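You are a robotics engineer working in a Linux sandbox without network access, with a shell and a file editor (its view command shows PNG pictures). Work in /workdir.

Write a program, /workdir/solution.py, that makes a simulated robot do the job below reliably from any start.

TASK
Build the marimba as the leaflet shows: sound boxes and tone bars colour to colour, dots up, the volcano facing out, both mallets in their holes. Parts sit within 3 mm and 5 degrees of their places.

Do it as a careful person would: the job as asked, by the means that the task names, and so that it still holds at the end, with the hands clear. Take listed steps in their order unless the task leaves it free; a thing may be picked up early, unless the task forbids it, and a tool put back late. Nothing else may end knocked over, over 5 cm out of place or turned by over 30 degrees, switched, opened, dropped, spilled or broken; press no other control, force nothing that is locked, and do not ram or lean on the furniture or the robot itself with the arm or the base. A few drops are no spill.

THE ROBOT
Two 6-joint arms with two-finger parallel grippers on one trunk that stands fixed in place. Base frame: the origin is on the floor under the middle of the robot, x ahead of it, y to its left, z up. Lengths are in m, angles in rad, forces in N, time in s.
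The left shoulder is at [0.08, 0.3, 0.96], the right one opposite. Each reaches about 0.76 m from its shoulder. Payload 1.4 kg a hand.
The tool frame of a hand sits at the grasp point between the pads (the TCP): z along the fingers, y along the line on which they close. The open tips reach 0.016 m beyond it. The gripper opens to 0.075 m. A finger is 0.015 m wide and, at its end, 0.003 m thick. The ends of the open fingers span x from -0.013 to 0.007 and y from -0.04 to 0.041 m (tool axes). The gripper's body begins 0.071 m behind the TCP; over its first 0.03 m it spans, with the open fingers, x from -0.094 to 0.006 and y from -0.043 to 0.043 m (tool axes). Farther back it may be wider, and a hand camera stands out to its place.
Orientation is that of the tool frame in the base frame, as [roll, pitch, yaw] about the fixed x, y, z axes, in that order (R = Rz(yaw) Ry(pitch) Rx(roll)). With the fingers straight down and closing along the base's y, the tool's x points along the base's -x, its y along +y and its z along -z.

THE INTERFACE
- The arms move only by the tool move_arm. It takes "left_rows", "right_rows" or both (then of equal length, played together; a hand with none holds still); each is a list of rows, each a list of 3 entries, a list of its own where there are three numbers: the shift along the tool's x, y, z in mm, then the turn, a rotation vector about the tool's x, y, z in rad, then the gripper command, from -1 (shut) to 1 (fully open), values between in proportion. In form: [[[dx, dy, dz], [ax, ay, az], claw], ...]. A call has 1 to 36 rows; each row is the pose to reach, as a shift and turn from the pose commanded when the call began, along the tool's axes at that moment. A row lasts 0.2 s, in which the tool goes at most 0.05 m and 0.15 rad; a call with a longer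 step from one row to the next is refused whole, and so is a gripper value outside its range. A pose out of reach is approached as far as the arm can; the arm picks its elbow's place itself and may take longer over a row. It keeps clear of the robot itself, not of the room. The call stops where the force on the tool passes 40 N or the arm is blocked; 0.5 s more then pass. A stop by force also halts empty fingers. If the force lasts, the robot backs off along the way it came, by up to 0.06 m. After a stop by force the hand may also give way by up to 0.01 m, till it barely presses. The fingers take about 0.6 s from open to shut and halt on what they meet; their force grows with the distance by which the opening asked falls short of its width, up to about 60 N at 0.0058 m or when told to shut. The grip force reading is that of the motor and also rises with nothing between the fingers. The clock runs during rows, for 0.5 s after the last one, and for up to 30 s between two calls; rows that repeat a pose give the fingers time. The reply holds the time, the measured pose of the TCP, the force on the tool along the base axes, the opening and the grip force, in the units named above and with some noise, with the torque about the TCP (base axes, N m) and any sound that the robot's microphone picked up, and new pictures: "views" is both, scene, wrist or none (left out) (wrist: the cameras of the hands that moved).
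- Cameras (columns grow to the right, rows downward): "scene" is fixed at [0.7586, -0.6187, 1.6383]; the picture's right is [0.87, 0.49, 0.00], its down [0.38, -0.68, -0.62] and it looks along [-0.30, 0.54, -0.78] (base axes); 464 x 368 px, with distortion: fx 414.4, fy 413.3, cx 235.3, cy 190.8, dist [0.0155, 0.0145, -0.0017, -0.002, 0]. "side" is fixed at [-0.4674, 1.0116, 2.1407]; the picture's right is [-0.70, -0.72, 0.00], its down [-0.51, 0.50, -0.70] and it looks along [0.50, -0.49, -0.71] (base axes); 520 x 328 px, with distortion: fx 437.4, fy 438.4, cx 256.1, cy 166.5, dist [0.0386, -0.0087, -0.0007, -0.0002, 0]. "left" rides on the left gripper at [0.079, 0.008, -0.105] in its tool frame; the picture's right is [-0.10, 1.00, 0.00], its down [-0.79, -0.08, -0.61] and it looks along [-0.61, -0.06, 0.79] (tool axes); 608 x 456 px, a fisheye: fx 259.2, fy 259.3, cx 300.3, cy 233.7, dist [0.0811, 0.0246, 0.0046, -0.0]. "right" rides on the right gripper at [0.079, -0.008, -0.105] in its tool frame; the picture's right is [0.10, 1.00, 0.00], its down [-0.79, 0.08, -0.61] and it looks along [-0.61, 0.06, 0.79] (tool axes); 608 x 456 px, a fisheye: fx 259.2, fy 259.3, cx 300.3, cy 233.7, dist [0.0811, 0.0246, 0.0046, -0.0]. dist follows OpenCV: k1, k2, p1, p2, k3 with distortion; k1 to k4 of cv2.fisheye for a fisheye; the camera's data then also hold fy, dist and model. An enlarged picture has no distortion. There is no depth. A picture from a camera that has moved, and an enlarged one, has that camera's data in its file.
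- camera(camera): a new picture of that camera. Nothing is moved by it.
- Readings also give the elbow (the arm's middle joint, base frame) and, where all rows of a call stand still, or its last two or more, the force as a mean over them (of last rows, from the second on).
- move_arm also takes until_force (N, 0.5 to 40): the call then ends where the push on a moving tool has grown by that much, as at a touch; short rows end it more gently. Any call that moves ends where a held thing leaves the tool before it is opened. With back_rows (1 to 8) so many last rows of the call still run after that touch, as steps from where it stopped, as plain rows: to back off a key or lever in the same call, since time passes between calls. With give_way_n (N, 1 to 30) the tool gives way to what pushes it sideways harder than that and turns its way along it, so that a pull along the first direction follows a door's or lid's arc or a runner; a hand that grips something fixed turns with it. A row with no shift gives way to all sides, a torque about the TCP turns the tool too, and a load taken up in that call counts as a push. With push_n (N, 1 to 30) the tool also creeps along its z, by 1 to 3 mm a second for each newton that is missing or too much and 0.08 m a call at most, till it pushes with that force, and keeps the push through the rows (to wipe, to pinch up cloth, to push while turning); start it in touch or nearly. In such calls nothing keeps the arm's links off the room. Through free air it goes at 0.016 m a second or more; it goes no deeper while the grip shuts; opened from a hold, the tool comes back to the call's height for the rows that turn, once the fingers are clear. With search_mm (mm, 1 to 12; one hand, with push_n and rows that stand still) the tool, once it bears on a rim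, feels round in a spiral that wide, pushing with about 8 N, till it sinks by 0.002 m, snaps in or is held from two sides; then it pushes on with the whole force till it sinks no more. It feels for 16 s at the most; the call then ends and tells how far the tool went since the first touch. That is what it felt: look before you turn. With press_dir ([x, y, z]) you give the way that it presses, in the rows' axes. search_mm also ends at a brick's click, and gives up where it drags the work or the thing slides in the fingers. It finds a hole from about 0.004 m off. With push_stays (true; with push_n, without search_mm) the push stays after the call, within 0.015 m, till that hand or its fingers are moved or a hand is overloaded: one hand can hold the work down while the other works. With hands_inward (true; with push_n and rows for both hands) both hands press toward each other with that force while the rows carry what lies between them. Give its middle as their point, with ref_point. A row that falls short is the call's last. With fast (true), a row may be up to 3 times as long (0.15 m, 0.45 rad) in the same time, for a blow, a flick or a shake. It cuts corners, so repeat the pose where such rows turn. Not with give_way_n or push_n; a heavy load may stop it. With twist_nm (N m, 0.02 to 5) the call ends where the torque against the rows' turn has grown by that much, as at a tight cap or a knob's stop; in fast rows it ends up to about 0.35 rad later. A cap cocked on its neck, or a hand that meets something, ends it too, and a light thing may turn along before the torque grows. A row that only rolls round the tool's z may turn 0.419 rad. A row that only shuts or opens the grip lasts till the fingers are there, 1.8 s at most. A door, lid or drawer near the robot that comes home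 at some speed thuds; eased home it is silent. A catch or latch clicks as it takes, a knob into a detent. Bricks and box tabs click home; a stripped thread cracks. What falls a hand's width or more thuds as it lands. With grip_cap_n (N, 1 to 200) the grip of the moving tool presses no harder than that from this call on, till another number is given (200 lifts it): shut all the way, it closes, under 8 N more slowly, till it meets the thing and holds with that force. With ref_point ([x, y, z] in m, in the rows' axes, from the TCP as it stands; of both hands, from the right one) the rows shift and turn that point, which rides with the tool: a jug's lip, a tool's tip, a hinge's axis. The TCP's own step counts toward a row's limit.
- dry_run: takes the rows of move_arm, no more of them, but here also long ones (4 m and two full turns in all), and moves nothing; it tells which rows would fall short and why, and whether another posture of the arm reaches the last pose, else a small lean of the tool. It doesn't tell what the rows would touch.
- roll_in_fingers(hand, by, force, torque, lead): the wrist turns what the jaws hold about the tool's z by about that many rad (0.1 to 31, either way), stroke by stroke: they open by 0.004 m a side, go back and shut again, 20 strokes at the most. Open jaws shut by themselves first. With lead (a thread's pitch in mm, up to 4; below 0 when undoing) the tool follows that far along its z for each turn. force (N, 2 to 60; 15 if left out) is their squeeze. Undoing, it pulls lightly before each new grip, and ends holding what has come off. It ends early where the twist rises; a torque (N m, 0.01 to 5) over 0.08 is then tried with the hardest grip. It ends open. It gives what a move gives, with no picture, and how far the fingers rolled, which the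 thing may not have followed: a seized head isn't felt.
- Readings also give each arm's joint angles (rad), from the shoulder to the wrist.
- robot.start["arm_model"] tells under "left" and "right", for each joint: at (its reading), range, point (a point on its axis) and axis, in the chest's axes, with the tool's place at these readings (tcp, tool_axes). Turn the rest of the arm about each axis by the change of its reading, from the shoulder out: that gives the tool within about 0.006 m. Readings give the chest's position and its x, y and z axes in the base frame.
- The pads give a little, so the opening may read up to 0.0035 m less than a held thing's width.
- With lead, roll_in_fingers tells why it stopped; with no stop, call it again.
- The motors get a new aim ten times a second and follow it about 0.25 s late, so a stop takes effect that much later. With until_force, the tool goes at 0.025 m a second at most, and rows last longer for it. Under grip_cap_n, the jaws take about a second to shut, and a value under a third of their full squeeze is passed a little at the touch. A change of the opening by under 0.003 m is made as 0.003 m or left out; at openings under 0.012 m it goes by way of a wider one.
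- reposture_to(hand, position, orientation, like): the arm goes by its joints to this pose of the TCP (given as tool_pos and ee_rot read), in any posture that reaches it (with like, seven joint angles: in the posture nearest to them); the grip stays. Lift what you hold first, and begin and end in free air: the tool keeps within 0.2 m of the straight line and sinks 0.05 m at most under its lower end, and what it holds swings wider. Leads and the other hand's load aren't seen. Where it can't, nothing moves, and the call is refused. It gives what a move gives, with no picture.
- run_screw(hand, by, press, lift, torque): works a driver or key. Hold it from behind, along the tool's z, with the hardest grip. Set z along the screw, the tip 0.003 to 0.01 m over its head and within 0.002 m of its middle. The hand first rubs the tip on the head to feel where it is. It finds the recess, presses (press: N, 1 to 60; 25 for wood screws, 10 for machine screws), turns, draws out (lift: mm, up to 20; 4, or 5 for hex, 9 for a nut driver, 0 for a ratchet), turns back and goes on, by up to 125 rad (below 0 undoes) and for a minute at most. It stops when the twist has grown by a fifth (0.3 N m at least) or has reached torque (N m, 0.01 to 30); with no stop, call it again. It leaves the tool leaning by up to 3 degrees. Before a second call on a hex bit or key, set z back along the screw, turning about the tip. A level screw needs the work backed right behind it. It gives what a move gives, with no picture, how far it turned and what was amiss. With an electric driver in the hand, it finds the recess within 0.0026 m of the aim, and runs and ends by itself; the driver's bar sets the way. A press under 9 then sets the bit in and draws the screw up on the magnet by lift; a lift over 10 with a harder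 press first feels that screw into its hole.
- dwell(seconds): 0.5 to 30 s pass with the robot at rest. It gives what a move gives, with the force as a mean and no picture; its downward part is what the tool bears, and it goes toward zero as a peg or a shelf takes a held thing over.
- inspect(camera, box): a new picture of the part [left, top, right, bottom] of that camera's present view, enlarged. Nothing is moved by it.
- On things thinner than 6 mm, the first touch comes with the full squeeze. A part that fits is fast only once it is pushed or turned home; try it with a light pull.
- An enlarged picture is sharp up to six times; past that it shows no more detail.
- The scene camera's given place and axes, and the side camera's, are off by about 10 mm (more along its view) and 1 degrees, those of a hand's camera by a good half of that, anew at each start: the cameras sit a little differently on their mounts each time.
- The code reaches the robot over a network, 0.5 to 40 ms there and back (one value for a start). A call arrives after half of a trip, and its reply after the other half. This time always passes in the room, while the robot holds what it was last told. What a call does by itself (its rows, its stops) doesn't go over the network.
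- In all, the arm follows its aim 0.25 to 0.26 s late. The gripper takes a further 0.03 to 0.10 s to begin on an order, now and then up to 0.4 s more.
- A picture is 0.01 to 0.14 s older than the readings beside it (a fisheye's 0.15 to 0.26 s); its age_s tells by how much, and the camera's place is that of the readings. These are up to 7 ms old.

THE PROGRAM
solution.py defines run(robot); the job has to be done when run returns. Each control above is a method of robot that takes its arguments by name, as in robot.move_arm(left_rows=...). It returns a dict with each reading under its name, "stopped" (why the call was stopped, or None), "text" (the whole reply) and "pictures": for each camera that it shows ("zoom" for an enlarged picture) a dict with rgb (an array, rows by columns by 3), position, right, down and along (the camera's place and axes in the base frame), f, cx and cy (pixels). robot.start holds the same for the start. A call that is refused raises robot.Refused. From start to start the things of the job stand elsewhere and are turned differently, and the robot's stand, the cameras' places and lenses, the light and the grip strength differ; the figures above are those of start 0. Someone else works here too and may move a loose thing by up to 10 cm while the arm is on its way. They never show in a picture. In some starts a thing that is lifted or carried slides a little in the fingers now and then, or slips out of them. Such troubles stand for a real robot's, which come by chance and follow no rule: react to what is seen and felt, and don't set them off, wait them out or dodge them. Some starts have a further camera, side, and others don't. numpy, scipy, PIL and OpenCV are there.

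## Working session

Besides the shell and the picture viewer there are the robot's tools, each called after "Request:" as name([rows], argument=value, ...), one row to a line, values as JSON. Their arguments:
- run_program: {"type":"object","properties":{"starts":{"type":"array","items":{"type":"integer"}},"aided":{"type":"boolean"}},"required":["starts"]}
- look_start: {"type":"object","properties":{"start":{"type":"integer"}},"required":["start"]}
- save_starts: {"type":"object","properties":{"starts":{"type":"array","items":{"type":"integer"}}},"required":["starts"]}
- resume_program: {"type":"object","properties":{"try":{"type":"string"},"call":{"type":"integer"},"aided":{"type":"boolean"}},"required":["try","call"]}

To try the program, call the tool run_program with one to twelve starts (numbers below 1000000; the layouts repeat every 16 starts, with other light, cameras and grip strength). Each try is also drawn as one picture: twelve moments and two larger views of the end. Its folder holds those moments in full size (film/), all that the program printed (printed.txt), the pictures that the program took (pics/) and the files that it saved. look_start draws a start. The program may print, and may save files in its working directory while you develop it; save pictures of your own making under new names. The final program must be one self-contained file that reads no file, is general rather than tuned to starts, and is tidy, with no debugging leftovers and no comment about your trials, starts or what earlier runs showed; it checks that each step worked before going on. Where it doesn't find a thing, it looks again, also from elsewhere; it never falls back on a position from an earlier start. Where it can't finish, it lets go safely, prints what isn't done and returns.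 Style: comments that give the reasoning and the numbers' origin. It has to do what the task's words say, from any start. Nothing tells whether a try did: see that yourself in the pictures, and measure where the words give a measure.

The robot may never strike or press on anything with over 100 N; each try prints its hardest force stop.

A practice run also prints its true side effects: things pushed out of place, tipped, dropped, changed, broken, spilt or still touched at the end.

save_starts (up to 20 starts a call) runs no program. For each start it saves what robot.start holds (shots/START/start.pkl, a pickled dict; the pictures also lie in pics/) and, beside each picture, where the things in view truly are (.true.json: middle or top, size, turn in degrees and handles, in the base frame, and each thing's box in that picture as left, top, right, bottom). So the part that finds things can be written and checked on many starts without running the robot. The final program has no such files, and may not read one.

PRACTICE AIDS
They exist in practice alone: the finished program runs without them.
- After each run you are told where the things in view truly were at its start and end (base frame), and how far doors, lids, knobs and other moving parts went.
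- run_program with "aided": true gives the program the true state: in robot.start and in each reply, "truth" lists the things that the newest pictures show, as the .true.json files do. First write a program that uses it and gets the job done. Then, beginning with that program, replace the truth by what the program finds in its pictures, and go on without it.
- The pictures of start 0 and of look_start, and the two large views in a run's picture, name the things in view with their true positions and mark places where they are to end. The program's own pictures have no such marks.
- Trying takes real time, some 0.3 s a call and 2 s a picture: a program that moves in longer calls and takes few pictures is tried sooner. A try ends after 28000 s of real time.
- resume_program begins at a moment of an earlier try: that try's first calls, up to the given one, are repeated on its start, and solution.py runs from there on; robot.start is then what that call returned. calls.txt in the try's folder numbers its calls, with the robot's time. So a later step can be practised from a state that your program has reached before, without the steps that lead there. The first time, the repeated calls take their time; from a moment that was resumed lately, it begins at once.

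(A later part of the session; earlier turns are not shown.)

```bash
cd /workdir; cat src/k_task.py
```

```text
# ======================================================================================
# The job
# ======================================================================================

# The leaflet's steps after the frame. Within a step the order is free.
STEPS = [BOX_NAMES[:4], BOX_NAMES[4:], ["panel"], BAR_NAMES[:4], BAR_NAMES[4:], MALLET_NAMES]
HANDOVER_PRICE, EASY_TAKING, FAIR_TAKING, FAIR_PRICE, EASY_NUDGE = 1.5, 2.8, 4.5, 9, 12
# A build takes about 60 steps. Far beyond that, or after the same setback many times, it is given up.
MOST_STEPS, MOST_REPEATS = 220, 8

# How a part gets to its seat: the stop at which it is taken (None if it is in hand), and the handovers on the way.
Plan = collections.namedtuple("Plan", "cost start meetings")


def usable_grasps(world, thing):
    grasps = grasps_of(thing.shape)
    return Grasps(grasps.T, grasps.width, grasps.cost + world.shunning(thing, grasps.T))


def takings(world, arm, thing):
    return stops_to_take(world, arm, thing, usable_grasps(world, thing).leaning(LEANS), HOME)


def joined(stops):
    return Grasps(*(np.concatenate([getattr(stop.grasp, column) for stop in stops]) for column in ("T", "width", "cost", "number")))


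def plan_for(world, thing):
    """The cheapest way to the seat: in one grasp, or from hand to hand once or twice. None if there is none."""
    holder, grasps = world.holder(thing), usable_grasps(world, thing)
    takes = {} if holder else {arm: takings(world, arm, thing) for arm in world.arms.values()}
    if not holder and not any(takes.values()):
        return None
    puts = {arm: stops_to_put(world, arm, thing, grasps, HOME) for arm in world.arms.values()}
    plans = [Plan(np.inf, None, [])]
    if holder:
        held = present_grasp(holder)
        stop = stops_to_put(world, holder, thing, held, HOME).best()
        plans += [Plan(stop.cost + world.shunning(thing, held.T)[0], None, [])] if stop else []
    for arm, take_at in takes.items():
        both, i, j = np.intersect1d(take_at.grasps.number, puts[arm].grasps.number, return_indices=True)
        for k in assorted(grasps.T[both], take_at.cost[i] + puts[arm].cost[j] - grasps.cost[both], 20):
            if take_at[i[k]] and puts[arm][j[k]]:
                plans.append(Plan(take_at[i[k]].cost + puts[arm][j[k]].cost - grasps.cost[both[k]], take_at[i[k]], []))
    best = min(plans, key=lambda plan: plan.cost)
    if best.cost < HANDOVER_PRICE + 1:
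        return best
    firsts = ([(holder, None, held, 0)] if holder else
              [(arm, stop, stop.grasp, stop.cost) for arm, stops in takes.items() for stop in stops.some(12)])
    lasts = {arm: stops.some(24) for arm, stops in puts.items()}
    middles, chains = grasps[assorted(grasps.T, grasps.cost, 90)], []
    onward = {arm: np.array([crowding(stop.grasp, middles) + stop.cost for stop in stops]) for arm, stops in lasts.items()}
    for arm, start, grasp, cost in firsts:
        stops = lasts[world.other(arm)]
        for stop, price in zip(stops, crowding(grasp, joined(stops)) if stops else ()):
            chains.append((cost + HANDOVER_PRICE + price + stop.cost, arm, start, [grasp, stop.grasp]))
        if lasts[arm]:
            prices = cost + 2 * HANDOVER_PRICE + crowding(grasp, middles) + middles.cost + onward[arm]
            chains += [(prices[last, k], arm, start, [grasp, middles[[k]], lasts[arm][last].grasp])
                       for last, k in zip(*np.nonzero(prices <= np.sort(prices, None)[:60].max()))]
    known = {}
    for cost, arm, start, chain_ in sorted(chains, key=lambda entry: entry[0]):
        if cost + 0.6 >= best.cost or len(known) > (25 if np.isfinite(best.cost) else 150):
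            break
        meetings = []
        for giver, given, taken in zip((arm, world.other(arm)), chain_, chain_[1:]):
            key = giver.name, given.number[0], taken.number[0], given is not chain_[0]
            if all(meetings) and key not in known:
                known[key] = meeting(world, giver, thing, given, taken)
            meetings.append(known.get(key))
        if all(meetings) and cost + sum(each.cost for each in meetings) < best.cost:
            best = Plan(cost + sum(each.cost for each in meetings), start, meetings)
    return best if np.isfinite(best.cost) else None


def best_taking(world, thing):
    stops = [takings(world, arm, thing).best() for arm in world.arms.values()]
    return min(filter(None, stops), key=lambda stop: stop.cost, default=None)


def taking_price(world, thing):
    stop = best_taking(world, thing)
    return stop.cost if stop else np.inf


def seating_price(world, thing):
    stops = [stops_to_put(world, arm, thing, grasps_of(thing.shape), HOME).best() for arm in world.arms.values()]
    return min((stop.cost for stop in stops if stop), default=np.inf)


def do_best(options, dearest=np.inf):
    """Carry out the cheapest of some (price, action) if it is cheap enough; gives whether it was."""
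    price, action = min(options, key=lambda option: option[0])
    TRACE('options', [round(option[0], 1) for option in options])
    if price < dearest:
        action()
    return price < dearest


class Job:
    def __init__(self, robot):
        self.world, self.first_poses = World(robot), {}

    def due(self):
        """The parts that are still to be fitted in the earliest step that has any."""
        return next(filter(None, ([name for name in step if name not in self.world.seated] for step in STEPS)), [])

    def strayed(self, thing, poses):
        """How far furniture is from where it was first seen, as a share of the 5 cm or 30 degrees allowed."""
        first = self.first_poses.setdefault(thing.name, thing.T)
        turn = (poses @ inv(first))[..., :2, 0]
        return np.maximum(norm(spot(poses, thing.shape.middle) - spot(first, thing.shape.middle)) / 0.05,
                          np.abs(np.arctan2(turn[..., 1], turn[..., 0])) / (30 * DEG))

    def nudging(self, thing, aim, rounds, loads=None):
        """The price of nudging a thing, and a function that makes the first stroke."""
        price, plan = Nudges(self.world, thing, loads or dict.fromkeys(self.world.arms.values())).first(aim, rounds)
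        return price, lambda: nudge(self.world, thing, plan)

    def set_aside(self, thing):
        stop = best_taking(self.world, thing)
        if stop:
            TRACE('do', 'aside', thing, stop)
            take(self.world, thing, stop)
            lay_down(self.world, stop.arm)
        return bool(stop)

    # ---- ways to help a part that can't be fitted as matters stand

    def freeing(self, thing, lead=None):
        """What to nudge so that a part becomes clearly easier to take, and the aim of that.
        It is the part itself, or the stand that it is in, unless something in the way is named."""
        world, limit = self.world, taking_price(self.world, thing) - 1.5
        if lead:
            prices, lure = hindrance_prices(world, lead, thing), out_of_line(lead, thing) if lead.shape is FRAME else no_lure
        else:
            lead = world["stand"] if "stand" in world.things and thing in world.group(world["stand"]) else thing
            prices, lure = grasp_prices(world, lead, thing.shape, thing.T[None], TAKING_SLACKS), ways_to_the_open(world, lead)

        def rough(poses):
            found = prices(poses)
            return np.where(found < limit, found, np.inf)

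        def exact():
            price = taking_price(world, thing)
            return price if price < limit else np.inf

        def toll(poses):
            """Furniture that is moved far has to be moved back."""
            return 0 if lead is thing else np.clip(2 * self.strayed(lead, poses) - 1.4, 0, None) ** 0.5 * 2

        return lead, Aim(lambda poses: rough(poses) + toll(poses), lambda: exact() + toll(lead.T), lure)

    def bring_seat_near(self, thing):
        world, frame, place = self.world, self.world["frame"], SEATS[thing.name][:3, 3]
        limit = seating_price(world, thing) - 1.5
        if limit < 2:
            return False
        prices = grasp_prices(world, frame, thing.shape, frame.T @ berth_of(thing.name).poses[[0, 1, -2, -1]], LEAVING_SLACKS)
        return do_best([self.nudging(frame, Aim(prices, lambda: seating_price(world, thing),
                                                lambda poses: shoulder_distance(spot(poses, place))), 3)])

    def clear_round(self, thing):
        """Take away a part that lies on it or hinders the grasp."""
        world = self.world
        near = [other for other in world.scene if other.name in PARTS and other is not thing and other.name not in world.seated
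                and other.shape is not MALLET and distance(other, thing, 0.07) < 0.07]
        now, *freed = [grasp_prices(world, thing, thing.shape, thing.T[None], TAKING_SLACKS, without)(thing.T[None])[0]
                       for without in [[]] + [[other] for other in near]]
        on_top = [other.centre[2] > thing.centre[2] + 5 * MM and distance(other, thing, 4 * MM) < 4 * MM and lain_down(other) is None
                  for other in near]
        return any((freed[k] < min(now - 1, 3) or on_top[k]) and self.set_aside(near[k]) for k in np.argsort(freed))

    def pushing_away(self, name, thing, surcharge):
        """The option of sliding the rack or the frame away from a part."""
        lead = self.world.things.get(name)
        if not lead or thing in self.world.group(lead) or distance(thing, lead, 0.2) > (0.19 if name == "frame" else 0.06):
            return []
        price, action = self.nudging(*self.freeing(thing, lead), 3)
        return [(price + surcharge, action)]

    def raking(self, lead, aim):
        """The options of fetching a mallet as a rake. It is held by its head and bent toward the camera by
        about 40 degrees: so its stick can go steeply down behind the frame while the hand lies far over."""
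        world, options = self.world, []
        mallets = [world[name] for name in MALLET_NAMES if name in world.things and name not in [*self.due(), *world.seated]]
        for arm, mallet in itertools.product(world.arms.values(), mallets):
            grasps = usable_grasps(world, mallet)
            x, _, z = inv(grasps.T)[:, :3, 3].T
            stop = stops_to_take(world, arm, mallet, grasps[np.hypot(x - 0.12, z - 0.15) < 0.025], HOME).best()
            if stop and shoulder_distance(mallet.centre) > norm(mallet.centre[:2] - (0.06, -0.3 * arm.side)) - MM:
                price = self.nudging(lead, aim, 5, {arm: (MALLET, inv(stop.grasp.T[0]))})[0]
                options.append((price + stop.cost + 6, functools.partial(take, world, mallet, stop)))
        return options

    def make_way(self, things):
        """Do one thing toward one of some parts, if anything can be done. Plain remedies are taken at once;
        awkward ones are weighed against each other, and each that has been tried in vain gets dearer."""
        if any(self.bring_seat_near(thing) or self.clear_round(thing) for thing in things):
            return True
        aims = {}
        for thing in things:
            aims[thing] = self.freeing(thing)
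            if do_best([self.nudging(*aims[thing], 4)], EASY_NUDGE):
                return True
        return any(do_best([self.nudging(*aims[thing], 12)] + self.raking(*aims[thing])
                           + self.pushing_away("rack", thing, 1.5) + self.pushing_away("frame", thing, 8)) for thing in things)

    # ---- the course of the work

    def go_on_with(self, arm, due):
        """The next move for a hand that holds something: a part that is due, a rake, or one that was in the way."""
        world, thing = self.world, arm.held
        plan = thing.name in due and plan_for(world, thing)
        if thing.shape is MALLET and thing.name not in due and any(
                taking_price(world, world[name]) > EASY_TAKING and do_best([self.nudging(*self.freeing(world[name]), 5, {arm: arm.load})])
                for name in due):
            return
        TRACE('do', 'held', arm.held, plan)
        if not plan:
            lay_down(world, arm)
        elif plan.meetings:
            hand_over(world, plan.meetings[0])
        else:
            put(world, arm)

    def put_back(self, name):
        """Nudge the rack or the stand back if it has strayed."""
        thing = self.world.things.get(name)
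        if not thing or self.strayed(thing, thing.T) < 0.8:
            return False
        aim = Aim(lambda poses: np.where(self.strayed(thing, poses) < 0.6, 2 * self.strayed(thing, poses), np.inf), lambda: 0.0,
                  lambda poses: 0.1 * self.strayed(thing, poses))
        return do_best([self.nudging(thing, aim, 6)])

    def step(self):
        """One move toward the goal, chosen afresh from how things stand. Gives False when nothing is left to do."""
        world, due = self.world, self.due()
        for arm in world.arms.values():
            if arm.held:
                self.go_on_with(arm, due)
                return True
        if any(world.seated >= set(served) and self.put_back(name) for name, served in (("rack", BOX_NAMES), ("stand", ["panel"]))):
            return True
        plans = {}
        for name in due:
            plans[name] = plan_for(world, world[name])
            if plans[name] and (plans[name].cost < FAIR_PRICE or plans[name].start.cost < FAIR_TAKING):
                break
        else:
            if self.make_way([world[name] for name in due]):
                return True
        if not any(plans.values()):
            if due and not any(self.set_aside(world[name]) for name in due):
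                raise Setback(f"the {due[0]} can't be reached")
            return bool(due)
        name = min(filter(plans.get, plans), key=lambda name: plans[name].cost)
        TRACE('do', 'take', world[name], plans[name])
        take(world, world[name], plans[name].start)
        return True

    def recover(self):
        """After a setback: remember what failed, and settle what the hands still hold."""
        world = self.world
        world.failures += [world.attempt] if world.attempt else []
        world.attempt = None
        for arm in world.arms.values():
            if arm.held:
                arm.grip(0)
                if arm.width < EMPTY_JAWS:
                    world.lose(arm)
                elif arm.held.name in world.suspects and not world.find_in_hand(arm):
                    world.back_out(arm)
                    lay_down(world, arm)
            world.back_out(arm)

    def work(self):
        """Step after step, each from what is known by then. Looking round waits while a part is on its way
        to its seat, unless the frame is in doubt. It is done when a last look finds every part in its seat."""
        world, setbacks, upset = self.world, collections.Counter(), False
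        for _ in range(MOST_STEPS):
            try:
                TRACE('step', self)
                if upset:
                    self.recover()
                upset, world.attempt = False, None
                busy = any(arm.held and arm.held.name in self.due() for arm in world.arms.values())
                doubts = [name for name in world.suspects if not world.holder(world.things.get(name, self))]
                if "frame" not in world.things:
                    world.take_stock(world.survey())
                elif "frame" in doubts or not busy and (doubts or PARTS.keys() - world.things.keys()):
                    world.review()
                elif not self.step() and world.all_home():
                    return
            except Setback as setback:
                print(f"Setback: {setback}.")
                TRACE('setback', setback)
                setbacks[str(setback)] += 1
                upset = True
                if setbacks[str(setback)] == MOST_REPEATS:
                    return

    def wind_up(self):
        """Empty the hands, take them clear and tell what is left."""
        for arm in self.world.arms.values():
            for action in (lambda: arm.held and lay_down(self.world, arm), lambda: self.world.park(arm)):
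                try:
                    action()
                except Setback as setback:
                    print(f"Setback: {setback}.")
        left = [name for name in SEATS if name not in self.world.seated]
        print("Not fitted: " + ", ".join(left) + "." if left else "The marimba is built.")


def run(robot):
    job = Job(robot)
    job.work()
    job.wind_up()
```

```bash
cd /workdir; python dev/build.py all dev/dbg.py; cd dev; export OMP_NUM_THREADS=1; (timeout 3000 python kinsim.py 6 9 4 3 11 5 12 14 > /tmp/k1.txt 2>&1 &) ; (timeout 3000 python kinsim.py 1 2 15 10 13 0 > /tmp/k2.txt 2>&1 &); cd ..; cat src/j_nudge.py
```

```text
# ======================================================================================
# Nudging: what the fingers can't get round is first dragged, pushed or raked to where they can
# ======================================================================================

# Attitudes of the tool against the arm's plane: leaning outward, leaning sideways, and rolled.
STANCES = np.array([ry(-out) @ rx(aside) @ rz(roll) @ FINGERS_DOWN for out, aside, roll in
                    DEG * grid((-20, 0, 15, 28, 38, 46, 53, 60, 67), (0, -18, 18, -36, 36), (0, -45, 45, -85, 85, -108, 108))])
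SHUT_TIPS = MM * grid((-4.6, 6), (-3, 3), [FINGER_TIP])
STROKES = MM * np.array([16, 26, 38, 52, 68, 86, 106, 128])
# A press (N) that stands out from the joints' friction, the least force that slides the frame,
# and the share of a drag that a bar and other things follow.
PRESS, FRAME_DRAG, BAR_FOLLOWS, OTHER_FOLLOWS = 5, 6, 0.5, 0.8
# A push starts this far off the side, and is made longer by that and by what the hand stays behind.
STAND_OFF, PUSH_SLACK = 5 * MM, 12 * MM

# The tool's pose at the start, the touched point in the thing's axes, its move, and the thing's pose after that.
Nudge = collections.namedtuple("Nudge", "arm tool point move press follows end")
# What nudging a thing is for. Of many poses of it, `rough` gives the prices (infinite where they are no good)
# and `lure` how far they are from good ones; `exact` gives the price of the pose that it is supposed to have.
Aim = collections.namedtuple("Aim", "rough exact lure")


def touches(group):
    """Free points along the top and side faces of the first of some things, in its own axes, with
    their normals. The frame is too heavy to be dragged by its top."""
    found, thing, shape = [], group[0], group[0].shape
    top, blocks = carry(thing.T, shape.hull)[:, 2].max(), shape.blocks[:2 if thing.name in PARTS else None]
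    for block in blocks[np.ptp(blocks, axis=1).max(1) > 0.025].reshape(-1, 2, 2, 2, 3):
        for face in (block[0], block[1], block[:, 0], block[:, 1], block[:, :, 0], block[:, :, 1]):
            middle, spans = face.mean((0, 1)), [(face[1] - face[0]).mean(0) / 2, (face[:, 1] - face[:, 0]).mean(0) / 2]
            normal = unit(np.cross(*spans))
            normal *= np.sign(normal @ (middle - block.mean((0, 1, 2))))
            long = max(spans, key=lambda span: norm(thing.T[:2, :3] @ span))
            count = np.searchsorted([0.024, 0.12, 0.22], norm(thing.T[:2, :3] @ long))
            for share in np.arange(-count, count + 1) / max(count, 1):
                point, rise = middle + share * (long - 0.009 * unit(long)), thing.T[2, :3] @ normal
                height = spot(thing.T, point)[2]
                if abs(rise) < 0.3 and height > TABLE_TOP + 5 * MM or shape is not FRAME and rise > 0.8 and height > top - 0.025:
                    found.append((point, normal))
    return [(point, normal) for point, normal in found
            if trace(spot(thing.T, point + 0.04 * normal), -(thing.T[:3, :3] @ normal)[None], group)[0][0] > 0.038]


def towed(thing, T, point, ways, lengths):
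    """The poses (ways, lengths) of a thing whose point is moved in straight lines. It swings in behind
    that point like a trailer: at the rate at which the rubbing of all its underside is least."""
    hitch, outline = spot(T, point), carry(T, thing.shape.hull)[:, :2]
    lever = (spot(T, thing.shape.middle) - hitch) * [1, 1, 0]
    rate = norm(lever) / (lever @ lever + norm(outline - (hitch + lever)[:2]).max() ** 2)
    before = np.arctan2(np.cross(-ways, lever)[:, 2], -ways @ lever)[:, None]
    turn = 2 * np.arctan(np.tan(before / 2) * np.exp(-rate * lengths)) - before
    return pose(rz(turn), hitch + ways[:, None] * lengths[:, None]) @ shift(-hitch) @ T


class Nudges:
    """A best-first search for strokes that bring a thing, and the things that ride on it, to a good pose.
    `loads` names the arms that may be used, each with the mallet that it rakes with or None for its shut fingers."""

    def __init__(self, world, thing, loads):
        self.world, self.thing, self.loads, group = world, thing, loads, world.group(thing)
        self.blocks = blocks_at(solid(group), inv(self.thing.T))
        self.spaces = [world.space(arm, group, HOME) for arm in loads]
        self.touches = touches(group)
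        # Loose parts on the table may be shoved along, at a price, unless they lie near its edge.
        self.edge = world["table"].T[0, 3]
        others = [thing for thing in world.scene if thing not in group and not world.holder(thing)]
        loose = [thing for thing in others if thing.name in PARTS and thing.centre[2] < TABLE_TOP + 0.03
                 and thing.centre[0] > self.edge + 0.07]
        self.firm, self.loose = solid([thing for thing in others if thing not in loose]), solid(loose + [world["trunk"]])

    def stances(self, space, T, point, normal):
        """The best few poses of the tool for touching a point, with their prices."""
        arm, load, place, side = space.arm, self.loads[space.arm], spot(T, point), T[:3, :3] @ normal * [1, 1, 0]
        R = rz(np.arctan2(place[1] + 0.3 * arm.side, place[0] - 0.06)) @ STANCES
        tips = (carry(load[1], load[0].hull) if load else SHUT_TIPS) @ np.swapaxes(R, 1, 2)
        lowest = tips[..., 2].min(1, keepdims=True)
        weights = np.exp((lowest - tips[..., 2]) / (2 * MM))
        tools = pose(R, place - np.c_[np.einsum("nk,nkc->nc", weights, tips[..., :2]) / weights.sum(1)[:, None], lowest])
        if load:
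            # A smooth stick that leans over the thing would only ride up on its edge.
            sticks = R @ load[1][:3, 2]
            tools = shift(-2 * MM * UP) @ tools[sticks @ side > -0.35 * sticks[:, 2]]
        own, tools = blocks_at(self.blocks, T), tools[arm.solve(tools)[1] > -0.2]
        if norm(side) > 0.8:
            # The tip starts so far off the side that what is above it clears the thing's top edge.
            gaps = np.arange(STAND_OFF, 0.05, 0.003)
            trials = (shift(np.outer(gaps, side))[:, None] @ tools).reshape(-1, 4, 4)
            front = blocks_at(load[0].blocks, trials @ load[1]) if load else hand_blocks(trials, 0.0)[:, :8]
            clear = (clearance(front, own, STAND_OFF) > 0.7 * STAND_OFF).reshape(len(gaps), -1)
            tools = trials.reshape(len(gaps), -1, 4, 4)[clear.argmax(0), np.arange(len(tools))][clear.any(0)]
        elif load:
            tools = tools[:0]
        q, margin = arm.solve(shift(np.outer([3 * MM, 30 * MM], UP))[:, None] @ tools)
        good = margin.min(0) > 0.02
        tools, q, margin = tools[good], q[:, good], margin[0, good]
        room = np.minimum(self.room(space, q[0], own), self.room(space, q[1]))
        prices = np.where(room > 0, tightness(room / 2) + strain(q[0], margin) + 0.7 * (1 + tools[:, 2, 2]), np.inf)
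        chosen = assorted(tools, prices, 3)
        return tools[chosen], prices[chosen]

    def room(self, space, q, also=None):
        load = self.loads[space.arm]
        room = space.room(q, np.ptp(load[0].hull[:, 0]) if load else 0.0, 2 * ROOMY, also)
        return np.minimum(room, space.load_room(q, load)) if load and len(q) else room

    def strokes(self, T):
        """Every stroke that can be made with the thing at this pose, and its price."""
        at_first = [clearance(blocks_at(self.blocks, T[None]), blocks, MM)[0] for blocks in (self.firm, self.loose)]
        centre = spot(T, self.thing.shape.middle)
        nearest, farthest = min(centre[0], self.edge + 0.02), max(shoulder_distance(centre), 0.6 if self.thing.name in PARTS else 1)
        for point, normal in self.touches:
            stances = [(space, *self.stances(space, T, point, normal)) for space in self.spaces]
            if not any(len(tools) for _, tools, _ in stances):
                continue
            inward = -T[:3, :3] @ normal
            pushes = abs(inward[2]) < 0.6
            angles = (np.arctan2(inward[1], inward[0]) + np.array([0, -1, 1]) * (10 if any(self.loads.values()) else 20) * DEG if pushes
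                      else heading(self.world["rack" if "rack" in self.world.things else "frame"].T) + np.arange(16) * np.pi / 8)
            ways, follows = rz(angles)[..., 0], 1 if pushes else BAR_FOLLOWS if self.thing.shape in BARS else OTHER_FOLLOWS
            ends = towed(self.thing, T, point, ways, follows * STROKES)
            firm, loose = (np.maximum(min(first, 0) - clearance(blocks_at(self.blocks, ends.reshape(-1, 4, 4)), blocks, MM), 0)
                           .reshape(ends.shape[:2]) for first, blocks in zip(at_first, (self.firm, self.loose)))
            # A pushed thing may stray by 15 degrees, a dragged one by 5, and even so it has to stay on the table.
            fine = (firm < 2.5 * MM) & (spot(ends, self.thing.shape.middle)[..., 0] - (0.27 if pushes else 0.09) * STROKES > nearest)
            if pushes:
                fine &= (ends[..., :3, :3] @ -normal * ways[:, None]).sum(-1) > np.cos(35 * DEG)
            else:
                below = spot(T, point) + ways[:, None] * (STROKES[:, None] + 4 * MM) - 4 * MM * UP
                below = np.einsum("wkij,wkj->wki", inv(ends)[..., :3, :3], below - ends[..., :3, 3])
                fine &= self.thing.shape.depth_inside(below.reshape(-1, 3)).reshape(fine.shape) > 0
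            fine = np.logical_and.accumulate(fine, 1)
            # Moving a thing outward is dear where it could end beyond all reach.
            outward = np.maximum(shoulder_distance(spot(ends, self.thing.shape.middle)) - farthest, 0)
            price = 1 + 0.3 * pushes + STROKES / 0.15 + np.cumsum(np.minimum(loose / 0.01, 1), 1) * 0.6 + outward / 0.005
            for space, tools, prices in stances:
                for tool, own_price in zip(tools, prices):
                    q, margin = space.arm.solve(shift(ways[:, None] * (STROKES[:, None] + pushes * PUSH_SLACK) + 3 * MM * UP) @ tool)
                    good, room = np.logical_and.accumulate(fine & (margin > 0.01), 1), np.zeros(fine.shape)
                    room[good] = self.room(space, q[good])
                    room = np.minimum.accumulate(room, 1)
                    for way, k in zip(*np.nonzero(room > 0)):
                        yield (price[way, k] + own_price + tightness(room[way, k]) / 2,
                               Nudge(space.arm, tool, point, ways[way] * STROKES[k], 0 if pushes else PRESS, follows, ends[way, k]))

    def marks(self, poses):
        """Coordinates in which poses lie about as far apart as their points do."""
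        turn = (poses @ inv(self.thing.T))[..., :2, 0]
        return np.concatenate([spot(poses, self.thing.shape.middle)[..., :2], 0.8 * self.thing.shape.radius * turn], -1)

    def first(self, aim, rounds):
        """The price of the cheapest series of strokes, and the first of them. If no good pose is found,
        a series that gets well toward one will do, at a guessed price; failing that there is no stroke."""
        poses, spent, firsts, opened, checked = self.thing.T[None], np.zeros(1), [None], [], set()
        prices, lures, marks = np.full(1, np.inf), aim.lure(poses), self.marks(poses)
        cells, best = {tuple(np.round(marks[0] / 0.009))}, (np.inf, None)
        for _ in range(rounds):
            tried = (norm(marks[:, None] - marks[opened]) < 0.022).any(1)
            promise = np.where(tried | (spent + 2 > best[0]), np.inf, spent + lures / 0.04)
            if np.isinf(promise.min()):
                break
            k, fresh = promise.argmin(), []
            opened.append(k)
            strokes = list(self.strokes(poses[k]))
            tools = inv(poses[k]) @ np.reshape([nudge.tool for _, nudge in strokes], (-1, 4, 4))
            costs = spent[k] + np.array([price for price, _ in strokes]) + (k == 0) * self.world.shunning(self.thing, tools)
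            for j in np.argsort(costs):
                cell = tuple(np.round(self.marks(strokes[j][1].end) / 0.009))
                fresh += [] if cell in cells else [j]
                cells.add(cell)
            if not fresh:
                continue
            ends = np.array([strokes[j][1].end for j in fresh])
            firsts += [firsts[k] or strokes[j][1] for j in fresh]
            poses, spent, marks = np.concatenate([poses, ends]), np.append(spent, costs[fresh]), np.vstack([marks, self.marks(ends)])
            prices, lures = np.append(prices, aim.rough(ends)), np.append(lures, aim.lure(ends))
            for _ in range(5):
                # A stroke never ends quite as planned, so a pose is worth less if those round it are no good.
                good = np.nonzero(np.isfinite(prices))[0]
                apart = norm(marks[good, None] - marks)
                weights = np.exp(-0.5 * (apart / (0.006 + 0.15 * apart[:, :1])) ** 2)
                totals = spent[good] + 1.5 * prices[good] + 6 * (weights * (prices > prices[good, None] + 2)).sum(1) / weights.sum(1)
                if not len(good) or good[totals.argmin()] in checked:
                    best = (totals.min(), firsts[good[totals.argmin()]]) if len(good) else best
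                    break
                j = good[totals.argmin()]
                with self.world.supposing(self.thing, poses[j]):
                    exact = aim.exact()
                alike = (apart[totals.argmin()] < 0.012) & ~np.isin(np.arange(len(prices)), list(checked))
                prices[alike] += max(exact - prices[j], 0)
                checked.add(j)
                best = min(best, (totals.min() + 1.5 * exact, firsts[j]), key=lambda entry: entry[0])
        TRACE('search', self.thing.name, len(opened), len(poses), round(best[0], 1), round(lures[0], 3), round(lures.min(), 3))
        guesses = np.where(lures < lures[0] - 0.025, 20 + spent / 3 + 14 * lures / (lures[0] + 1e-9), np.inf)
        return best if best[1] else (guesses.min(), firsts[guesses.argmin()])


def nudge(world, thing, plan):
    """Come down on the thing or beside it, make the stroke, and find it again."""
    TRACE('do', 'nudge', thing, plan)
    arm, planned = plan.arm, thing.T
    world.attempt = thing, inv(planned) @ plan.tool

    def tip():
        return arm.hold[:3, 3] if arm.held else SHUT_TIPS.mean(0)

    touch = spot(plan.tool, tip()) - spot(planned, plan.point)
    world.park(world.other(arm))
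    world.travel(arm, arm.solve(shift(0.03 * UP) @ plan.tool)[0], None if arm.held else 0.0)
    world.look(arm, [thing] + [arm.held] * bool(arm.held), thing.centre)
    tool = shift(spot(thing.T, plan.point) + touch - spot(plan.tool, tip())) @ plan.tool
    if max(thing.away_from(planned), gap(tool, plan.tool)[0]) > 10 * MM:
        raise Setback(f"the {thing.name} isn't quite where it was")
    arm.glide(shift(HOVER * UP) @ tool)
    arm.settle(tool, tip()[None], 2 * MM, UP)
    arm.glide(tool)
    slack, before = 0 if plan.press else PUSH_SLACK, thing.T
    world.suspects.add(thing.name)
    went = arm.haul(plan.move + slack * unit(plan.move), plan.press, FRAME_DRAG if thing.shape is FRAME else 0.4 * plan.press)
    world.slide(thing, towed(thing, before, plan.point, unit(went[None]), plan.follows * np.array([max(norm(went) - slack, 0)]))[0, 0])
    arm.glide(shift(0.03 * UP - slack * unit(went)) @ arm.tool)
    world.track(thing, [world.picture(arm.name, PAST_FINGERS)] + world.close_ups(thing.centre, thing.shape.radius + 0.06),
                norm(went) / 3 + 0.01)
    swept = blocks_at(thing.shape.blocks, blend(before, thing.T, np.linspace(0.2, 1, 5))).reshape(-1, 8, 3)
    world.suspects |= {other.name for other in world.scene if other.name in PARTS and other not in [*world.group(thing), arm.held]
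                       and other.name not in world.seated and clearance(solid([other])[None], swept, MM)[0] < -2 * MM}
    world.look(arm, [thing], thing.centre)
    TRACE('nudged', thing, before, plan.end)
    if thing.away_from(before) < 0.3 * norm(carry(plan.end, thing.shape.hull) - carry(planned, thing.shape.hull)).max():
        raise Setback(f"the {thing.name} hardly moved")


def grasp_prices(world, lead, shape, poses, slacks, without=()):
    """A function that tells, for poses of `lead`, the price of the best grasp on a part that goes along
    with it from one of `poses`. Only some of the grasps are tried that the things in between leave free."""
    grasps, group = grasps_of(shape).leaning(LEANS[:3]), world.group(lead)
    tools = (poses[:, None] @ (grasps.T @ grasps.lean)).reshape(-1, 4, 4)
    steep = np.nonzero(tools[:, 2, 2] < (0.1 if lead.shape is FRAME else -0.4))[0]
    tools, grasps = tools[steep], grasps[steep % len(grasps)]
    blocks = hand_blocks(tools, grasps.width + slacks[0])
    room = (blocks[..., 2].min(-1) - TABLE_TOP - PADS[:HAND_BLOCKS]).min(-1)
    around = [thing for thing in group if thing.shape is not shape]
    if around:
        room[room > 0] = clearance(blocks[room > 0], solid(around), ROOMY, PADS[:HAND_BLOCKS])
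    chosen = assorted(tools, np.where(room > 0, grasps.cost + tightness(room), np.inf), 110)
    grasps = Grasps(inv(lead.T) @ tools[chosen], grasps.width[chosen], (grasps.cost + bool(around) * tightness(room))[chosen])
    spaces = [world.space(arm, group + list(without), HOME) for arm in world.arms.values()]

    def prices(leads):
        least = np.full(len(leads), np.inf)
        for stops in (Stops(space, shape, leads, grasps, slacks[[0, 2]]) for space in spaces):
            np.minimum.at(least, stops.place, stops.cost)
        return least

    return prices


def hindrance_prices(world, lead, thing):
    """A function that tells, for poses of `lead`, the price of the best grasp on another thing that stays put."""
    group, blocks, costs = world.group(lead), [], []
    for arm in world.arms.values():
        stops = Stops(world.space(arm, group + [thing], HOME), thing.shape, thing.T[None],
                      grasps_of(thing.shape).leaning(LEANS), TAKING_SLACKS[:2])
        tools = stops.poses @ stops.grasps.T @ stops.grasps.lean
        hands = hand_blocks(tools, stops.opening)
        chosen = assorted(tools, stops.cost - clearance(hands, solid(group), ROOMY, PADS[:HAND_BLOCKS]) / 0.02, 20)
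        blocks, costs = blocks + list(hands[chosen]), costs + list(stops.cost[chosen])

    def prices(leads):
        rooms = [clearance(blocks_at(hand, lead.T @ inv(leads)), solid(group), 2 * ROOMY, PADS[:HAND_BLOCKS]) for hand in blocks]
        return np.min([np.where(room > 0, cost + tightness(room / 2), np.inf) for room, cost in zip(rooms, costs)]
                      + [np.full(len(leads), np.inf)], 0)

    return prices


def shoulder_distance(points):
    return np.hypot(points[..., 0] - 0.06, np.abs(points[..., 1]) - 0.3)


def no_lure(poses):
    return np.zeros(len(poses))


def out_of_line(lead, thing):
    """A function that tells, for poses of `lead`, how far it reaches into the lane from the nearer shoulder to a thing."""
    way = unit((thing.centre - (0.06, np.copysign(0.3, thing.centre[1]), 0)) * [1, 1, 0])
    lane = blocks_at(cuboid((-0.25, 0), (-0.1, 0.1), (0, 0.2))[None], pose(rz(np.arctan2(way[1], way[0])), thing.centre))
    return lambda poses: -clearance(blocks_at(lead.shape.blocks, poses), lane, 0)


def ways_to_the_open(world, lead):
    """A function that tells, for poses of a thing, how far it has to go, round what else is there,
    to open table that fingers pointing down can reach (0.53 m from a shoulder)."""
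    step, group = 0.015, world.group(lead)
    xs, ys = (np.arange(low - 0.05, high + 0.05, step) for low, high in WORK_AREA.T)
    cells, others = grid(xs, ys, [TABLE_TOP]), [thing for thing in world.scene if thing not in group and not world.holder(thing)]
    posts = blocks_at(MM * cuboid((-1, 1), (-1, 1), (0, 200))[None], shift(cells))
    room, firm = (np.minimum(clearance(posts, solid(things), 0.07), cells[:, 0] - world["table"].T[0, 3])
                  for things in (others, [thing for thing in others if thing.name not in PARTS]))
    slowness = (1 + 2 * (room < 0.03) + 2 * (firm < 0.035) + 30 * (firm < 0.012)).reshape(len(xs), -1)
    far = np.where((firm > 0.06) & (room > 0.04) & (shoulder_distance(cells) < 0.53), 0.0, 9).reshape(slowness.shape)
    for _ in range(len(ys)):
        far = np.min([np.roll(far, tuple(way.astype(int)), (0, 1)) + step * norm(way) * slowness for way in grid(*[(-1, 0, 1)] * 2)], 0)
    return lambda poses: map_coordinates(far, ((spot(poses, lead.shape.middle) - cells[0])[:, :2] / step).T, order=1, mode="nearest")
```

```bash
cd /workdir; cat src/h_plan.py
```

```text
# ======================================================================================
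# Planning: how to hold a part, how to get in and out with it, and how to get from here to there
# ======================================================================================

# The room that each block of a link is given even in the tightest place (fingers from tip to root,
# hand, wrist, forearm, upper arm), and what is asked for on top of that on the way between places.
PADS = MM * np.array([1, 0.5, 0.5, 2] * 2 + [5, 7, 7, 7, 7, 7] + [10] * 3 + [15] * 3)
HAND_BLOCKS = 14
ROOMY, TRANSIT_ROOM = 5 * MM, 16 * MM
SELF_PAD = 7 * MM       # rows fall short up to 5 mm off the trunk, and aims lie a little beyond their goals
# Points of a finger's pad, as x and z of the tool, and the one by which a grasp is aimed.
PAD_POINTS, PINCH = MM * grid((-4, 0, 4), (-5, -1, 3, 7, 10.5)), np.array([0, 0, 6 * MM])
# About how far (m) the hand moves for a radian of each joint.
LEVERS = np.array([0.45, 0.5, 0.4, 0.25, 0.2, 0.12])
WAY_STEPS = np.arange(0, 0.17, 0.005)

# A way leads out of a tight place, whose last stretch is `narrow` long. A stop is the hand round a part.
Way = collections.namedtuple("Way", "direction length narrow cost")
Stop = collections.namedtuple("Stop", "arm pose grasp opening room empty_way loaded_way cost")


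def hand_blocks(tool, opening):
    return np.concatenate([blocks_at(link.blocks, T) for link, T in zip(LINKS, hand_poses(tool, opening))], -3)


def arm_blocks(arm, q, opening):
    base = arm.base(arm.errors)
    return np.concatenate([blocks_at(link.blocks, base @ T)
                           for link, T in zip(LINKS, link_poses(arm.side, q, opening))], -3)


def solid(things):
    """The blocks of some things. The table is left out: heights tell that more cheaply."""
    return np.concatenate([blocks_at(thing.shape.blocks, thing.T) for thing in things if thing.shape is not TABLE])


def distance(thing, other, enough):
    return clearance(solid([thing])[None], solid([other]), enough)[0]


def strain(q, margin):
    """A price for postures near a joint's end or with the elbow nearly straight, where aims are less exact."""
    return 0.6 * np.clip(1 - margin / 0.15, 0, 1) ** 2 + 1.8 * np.clip(1 - (q[..., 2] - LOWEST[2]) / 0.5, 0, 1) ** 2


def tightness(room):
    return 2 * (1 - np.clip(room / ROOMY, 0, 1)) ** 2


def traits(tools):
    """Numbers in which poses of the tool that work much alike lie within 1 of each other."""
    return np.concatenate([spot(tools, PINCH) / 0.012, tools[..., :3, 1] / 0.5, tools[..., :3, 2] / 0.3], -1)


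def assorted(tools, costs, count):
    """The index of some poses: the cheapest, then again and again the cheapest of those unlike the chosen."""
    marks, costs, chosen = traits(tools), np.array(costs, float), []
    while len(chosen) < min(count, len(costs)) and np.isfinite(costs.min()):
        chosen.append(costs.argmin())
        unlike = norm(marks - marks[chosen[-1]])
        costs += np.where(unlike < 0.7, np.inf, np.exp(-unlike ** 2 / 6))
    return np.array(chosen, int)


class Grasps:
    """Ways to pinch a part: the tool's pose T in the part's axes, the width and a cost. Of each, `lean`
    is how the tool stands off that pose while the jaws close; the part then turns into line."""

    def __init__(self, T, width, cost, number=None, lean=None):
        self.T, self.width, self.cost = np.asarray(T), np.asarray(width), np.asarray(cost)
        self.number = np.arange(len(T)) if number is None else number
        self.lean = np.broadcast_to(np.eye(4), self.T.shape) if lean is None else lean

    def __len__(self):
        return len(self.T)

    def __getitem__(self, chosen):
        return Grasps(*(column[chosen] for column in (self.T, self.width, self.cost, self.number, self.lean)))

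    def leaning(self, angles):
        """The same grasps, each also rolled about one fingertip, so that the other finger goes deeper."""
        more, angles = self[np.tile(np.arange(len(self)), len(angles))], np.repeat(angles, len(self))
        tip = np.c_[np.zeros(len(more)), -np.sign(angles) * more.width / 2, np.full(len(more), FINGER_TIP * MM)]
        more.lean, more.cost = shift(tip) @ pose(rx(angles)) @ shift(-tip), more.cost + 0.4 * (angles != 0) + 4 * np.abs(angles)
        return more


def pinches_across(block, axis):
    """Tool poses that close along an axis of a block, and the share of the pads that bears in each."""
    low, high, others = block.min(0), block.max(0), [(axis + 1) % 3, (axis + 2) % 3]
    spans = [np.linspace(low[k] + 2 * MM, high[k] - 2 * MM, int(np.clip((high[k] - low[k]) / 0.008, 3, 9)) | 1)
             if k != axis and high[k] - low[k] > 0.009 else [(low[k] + high[k]) / 2] for k in range(3)]
    closing = np.eye(3)[:, [others[1], axis, others[0]]] @ rz(np.array([0, np.pi]))
    R = (closing[:, None] @ ry(np.arange(0, 360, 10) * DEG)).reshape(-1, 3, 3)
    T = (pose(R, grid(*spans)[:, None]) @ shift(-PINCH)).reshape(-1, 4, 4)
    pad = carry(T, np.insert(PAD_POINTS, 1, 0, 1))[..., others]
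    bearing = ((pad > low[others] - 0.01 * MM) & (pad < high[others] + 0.01 * MM)).all(-1).mean(-1)
    return T[bearing > 0.35], np.full((bearing > 0.35).sum(), high[axis] - low[axis]), bearing[bearing > 0.35]


@functools.cache
def grasps_of(shape):
    """The cost grows as less of the pads bears and as the lever to the part's middle grows."""
    found = [pinches_across(block, axis) for block in shape.blocks[:2] for axis in range(3)
             if np.ptp(block[:, axis]) < 0.05 and (axis < 2 or len(shape.blocks) == 1)]
    T, width, bearing = (np.concatenate(column) for column in zip(*found))
    fits = clearance(hand_blocks(T, width + MM), shape.blocks, MM, np.where(PADS > 2 * MM, PADS, 0)[:HAND_BLOCKS]) > 0
    T, width, bearing = T[fits], width[fits], bearing[fits]
    if shape is MALLET:
        T = (pose(rz(np.arange(0, 90, 30) * DEG))[:, None] @ T).reshape(-1, 4, 4)
        width, bearing = np.tile(width, 3), np.tile(bearing, 3)
    return Grasps(T, width, 2 * (1 - bearing) ** 2 + (norm(spot(T, PINCH) - shape.middle) / 0.1) ** 2)


class Space:
    """What an arm has to keep clear of. A load is a shape and its pose in the tool's frame."""

    def __init__(self, arm, things, edge):
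        self.arm, self.fixed, self.edge = arm, solid(things), edge

    def room(self, q, opening, enough=TRANSIT_ROOM, also=None):
        """The room beyond its pads that the arm has in some postures. Fingertips may go right down to the table.
        The robot shuns its own trunk by the motors' angles, so near the trunk those must be clear too."""
        blocks = arm_blocks(self.arm, q, opening)
        heights = blocks[..., 2].min(-1) - TABLE_TOP
        room = np.where(PADS < 2 * MM, np.minimum(4 * heights, heights + 4 * MM), heights - PADS).min(-1)
        fixed = self.fixed if also is None else np.concatenate([self.fixed, also])
        room[room > 0] = np.minimum(room[room > 0], clearance(blocks[room > 0], fixed, enough, PADS))
        near = (room > 0) & (blocks[:, :HAND_BLOCKS, :, 0].min((1, 2)) < TRUNK.high[0] + 0.03)
        if near.any():
            hand = hand_blocks(chain(self.arm.side, q[near] - self.arm.errors[ZERO])[2], np.broadcast_to(opening, len(q))[near])
            room[near] = np.minimum(room[near], clearance(hand, TRUNK.blocks, enough, SELF_PAD))
        return np.minimum(room, enough)

    def load_room(self, q, load, chosen=slice(None)):
        blocks = blocks_at(load[0].blocks, self.arm.tool_at(q) @ load[1])
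        return np.minimum(clearance(blocks, self.fixed[chosen], TRANSIT_ROOM), blocks[..., 2].min((1, 2)) - TABLE_TOP)

    def way_out(self, tool, opening, load=None, also=None):
        """The best straight way from a tight place into the open, if there is one.
        Blocks that the load sits deep in are a socket, and out of a socket the only way is up."""
        back, inward = -tool[:3, 2], unit((0.06 - tool[0, 3], -0.3 * self.arm.side - tool[1, 3], 0))
        directions, socket = [back, unit(back + UP), UP, unit(back + inward / 2)], np.zeros(len(self.fixed), bool)
        if load:
            own = blocks_at(load[0].blocks, tool @ load[1])
            socket = clearance(self.fixed[:, None], own, MM) < -4 * MM
            slants = [unit(UP + rz(turn) @ inward * 0.7) for turn in np.array([0, 1, -1, 2]) * np.pi / 2]
            directions = [UP] if socket.any() else [UP, unit(back + UP), back, *slants]
        best = None
        for rank, direction in enumerate(directions):
            q, margin = self.arm.solve(shift(np.outer(WAY_STEPS, direction)) @ tool)
            q = q[:leading(margin > 0)]
            if len(q) < 3:
                continue
            room = self.room(q, opening, also=also)
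            passable, squeeze = room > min(room[0], ROOMY) * 0.7 - 0.3 * MM, 0
            if load:
                beside = self.load_room(q, load, ~socket)
                passable &= beside > min(beside[0], 0) - 1.5 * MM
                squeeze, room = max(-beside[2:].min(), 0), np.minimum(room, self.load_room(q, load))
            worth = (room - 0.04 * WAY_STEPS[:len(q)])[:max(leading(passable), 1)]
            end = int(worth.argmax())
            cost = 0.1 * rank + (1 - room[end] / TRANSIT_ROOM) ** 2 + squeeze / (2 * MM)
            if end > 1 and room[end] > 3 * MM and (best is None or cost < best.cost):
                tight = end - leading(room[end:0:-1] > min(room[0], ROOMY) + 2 * MM)
                best = Way(direction, WAY_STEPS[end], WAY_STEPS[min(tight + 1, end)], cost)
            if best and best.cost < 0.1 * rank + 0.15:
                break
        return best


class Route:
    """A way for an arm between two postures. The room asked for grows from what the ends have.
    A load stays low and over the table, in case it slips."""

    def __init__(self, space, start, goal, opening, load):
        self.space, self.arm, self.opening, self.load = space, space.arm, opening, load
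        self.ends, self.rng, self.wish = np.array([start, goal]), np.random.default_rng(0), 0.9 * TRANSIT_ROOM
        self.at_ends = self.room(self.ends) - 0.25 * np.abs(self.room(self.ends)) - MM

    def room(self, q):
        room = self.space.room(q, self.opening)
        return np.minimum(room, self.space.load_room(q, self.load)) if self.load else room

    def lack(self, q):
        asked = np.minimum((self.at_ends + 0.2 * norm((q[:, None] - self.ends) * LEVERS)).min(1), self.wish)
        if not self.load:
            return asked - self.room(q)
        x, y, _ = spot(self.arm.tool_at(np.vstack([self.ends, q])) @ self.load[1], self.load[0].middle).T
        beyond = np.maximum(min(*x[:2] - 0.015, self.space.edge + 0.04) - x, np.abs(y) - max(*np.abs(y[:2]) + 0.03, 0.55))
        return np.maximum(asked - self.room(q), beyond[2:])

    @staticmethod
    def line(a, b):
        return np.linspace(a, b, int(norm((b - a) * LEVERS) / 0.008) + 2)

    def within_range(self, q):
        return np.clip(q, self.arm.lowest + 0.02, self.arm.highest - 0.02)

    def cloud(self, count):
        """Free postures above the straight line, and `count` more that are scattered about those."""
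        shares = np.concatenate([np.repeat(np.linspace(0, 1, 5), 6), np.clip(self.rng.uniform(-0.2, 1.2, count), 0, 1)])
        rises = np.concatenate([np.tile([0.02, 0.05, 0.09, 0.13, 0.17, 0.22], 5), self.rng.uniform(0, 0.25, count)])
        below = self.arm.tool_at(self.ends[0] + np.outer(shares, self.ends[1] - self.ends[0]))
        nodes = self.arm.solve(shift(np.outer(rises, UP)) @ below)[0]
        nodes[30:] += self.rng.normal(0, 0.07, (count, 6)) * self.rng.random((count, 1)) / LEVERS
        nodes = self.within_range(nodes)
        return nodes[self.lack(nodes) <= 0]

    def groped(self, tries):
        """The corners of some free way, if trees that are grown at random from both ends meet."""
        def grow(tree, target):
            branch = min(tree, key=lambda branch: norm((branch[-1] - target) * LEVERS))
            points = self.line(branch[-1], target)[1:]
            free = leading(self.lack(points) <= 0)
            tree += [branch + [points[free - 1]]] if free > 1 or free == len(points) else []
            return free == len(points)

        trees, hints = [[[end]] for end in self.ends], np.vstack([self.cloud(100), OUTLOOKS])
        for k in range(tries):
            own, other = trees[k % 2], trees[1 - k % 2]
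            base = hints[self.rng.integers(len(hints))] if k % 6 < 2 else own[self.rng.integers(len(own))][-1]
            size = len(own)
            grow(own, self.within_range(base + self.rng.normal(0, 0.05, 6) / LEVERS))
            if len(own) > size and grow(other, own[-1][-1]):
                return trees[0][-1] + trees[1][-1][-2::-1]
        return None

    def shortest(self, between, sure=False):
        """The corners of the shortest way through some postures, or None; if `sure`, they make a free way
        as they stand. A link is only tested once it is on the shortest way, and where it fails, all that pass near fail too."""
        nodes = np.vstack([self.ends[0], *between, self.ends[1]])
        heights, spans = self.arm.tool_at(nodes)[:, 2, 3] - TABLE_TOP, norm((nodes[:, None] - nodes) * LEVERS) + 1e-9
        lengths = (spans + 0.03) * (1 + bool(self.load) * (heights + heights[:, None]))
        free, barred = np.eye(len(nodes), k=1, dtype=bool) & sure, np.zeros(spans.shape, bool)
        for _ in range(100):
            before, path = dijkstra(np.where(barred & ~free, np.inf, lengths), indices=0, return_predecessors=True)[1], [len(nodes) - 1]
            while path[0] > 0:
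                path.insert(0, before[path[0]])
            link = next((link for link in zip(path, path[1:]) if not free[link]), None) if path[0] == 0 else ()
            if not link:
                return nodes[path] if link is None else None
            points = self.line(*nodes[list(link)])
            lacking = self.lack(points)
            free[link], barred[link] = lacking.max() <= 0, True
            if lacking.max() > 0:
                far = norm((nodes - points[lacking.argmax()]) * LEVERS)
                ahead = (far[:, None] ** 2 - far ** 2 + spans ** 2) / (2 * spans)
                share = np.clip(ahead, 0, spans)
                barred |= far[:, None] ** 2 - share * (2 * ahead - share) < min(lacking.max() + 0.015, 0.7 * far[[0, -1]].min()) ** 2
        return nodes if sure else None

    def rows(self):
        corners = self.shortest(self.cloud(0))
        corners = self.shortest(self.cloud(100)) if corners is None else corners
        for self.wish, tries in ((self.wish, 200), (8 * MM, 300), (3 * MM, 500)):
            found = corners is None and self.groped(tries)
            if found:
                corners = self.shortest([q for a, b in zip(found, found[1:]) for q in ((a + b) / 2, b)][:-1], True)
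        if corners is None:
            raise Setback(f"the {self.arm.name} arm has no clear way")
        return [q for a, b in zip(corners, corners[1:]) for q in paced(self.line(a, b), self.room)]


def paced(line, room):
    """Rows along a line of postures: shorter where there is little room, and toward the line's end,
    since the arm trails its aim and would cut the corner."""
    along = norm((line - line[0]) * LEVERS)
    longest = min(0.04, 0.12 * along[-1] / max(np.abs(line[-1] - line[0]).max(), 1e-6))
    steps = np.minimum(np.clip(2.5 * room(line), 0.008, max(longest, 0.008)), 0.008 + 0.9 * (along[-1] - along))
    rows = np.append(0, np.cumsum(np.diff(along) / steps[1:]))
    shares = np.interp(np.linspace(0, rows[-1], int(rows[-1]) + 2)[1:], rows, np.linspace(0, 1, len(line)))
    return line[0] + np.outer(shares, line[-1] - line[0])


class Stops:
    """The ways in which an arm can have its fingers round a part that stands at one of some poses,
    cheapest first: the grasps, the part's poses, the openings to come and go with, and the costs."""

    def __init__(self, space, shape, poses, grasps, slacks, prices=0.0, lifts=True):
        self.space, self.shape, self.lifts, self.checked, arm = space, shape, lifts, {}, space.arm
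        place, number = (index.ravel() for index in np.meshgrid(np.arange(len(poses)), np.arange(len(grasps))))
        tools = poses[place] @ (grasps.T @ grasps.lean)[number]
        down = np.nonzero(tools[:, 2, 2] < 0.1)[0]
        (q, q_up), margins = arm.solve(np.array([tools[down], shift(0.02 * UP) @ tools[down]]))
        good = margins.min(0) > 0.01
        place, grasps, q = place[down[good]], grasps[number[down[good]]], q[good]
        cost = (grasps.cost + np.broadcast_to(prices, len(poses))[place]
                + strain(q, margins[0, good]) + 0.3 * strain(q_up[good], margins[1, good]))
        room, opening, widening = np.zeros(len(q)), np.zeros(len(q)), np.arange(len(q))
        for slack in slacks:
            wide = np.minimum(grasps.width[widening] + slack, FULL_OPENING)
            found = np.minimum(space.room(q[widening], wide, ROOMY), (wide - grasps.width[widening]) / 2 - MM)
            better = found > room[widening]
            widening = widening[better]
            room[widening], opening[widening] = found[better], wide[better]
        cost = cost + tightness(room)
        order = np.argsort(np.where(room > 0, cost, np.inf))[:(room > 0).sum()]
        self.grasps, self.place, self.opening = grasps[order], place[order], opening[order]
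        self.poses, self.cost, self.room = poses[self.place], cost[order], room[order]

    def __len__(self):
        return len(self.cost)

    def __getitem__(self, k):
        """One of them with its ways, or None if the hand can't get in, or not out with the part."""
        if k not in self.checked:
            grasp, opening = self.grasps.T[k] @ self.grasps.lean[k], self.opening[k]
            tool = self.poses[k] @ grasp
            loaded = self.space.way_out(tool, self.grasps.width[k], (self.shape, inv(grasp))) if self.lifts else Way(UP, 0, 0, 0)
            empty = loaded and self.space.way_out(tool, opening, also=blocks_at(self.shape.blocks, self.poses[k]))
            self.checked[k] = empty and Stop(self.space.arm, self.poses[k], self.grasps[[k]], opening, self.room[k],
                                             empty, loaded, self.cost[k] + empty.cost + loaded.cost)
        return self.checked[k]

    def some(self, count):
        """A few unlike each other, with their ways: neighbours tend to fail alike."""
        return [self[k] for k in assorted(self.poses @ self.grasps.T, self.cost, count) if self[k]]

    def best(self, count=25):
        return min(self.some(count), key=lambda stop: stop.cost, default=None)
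```

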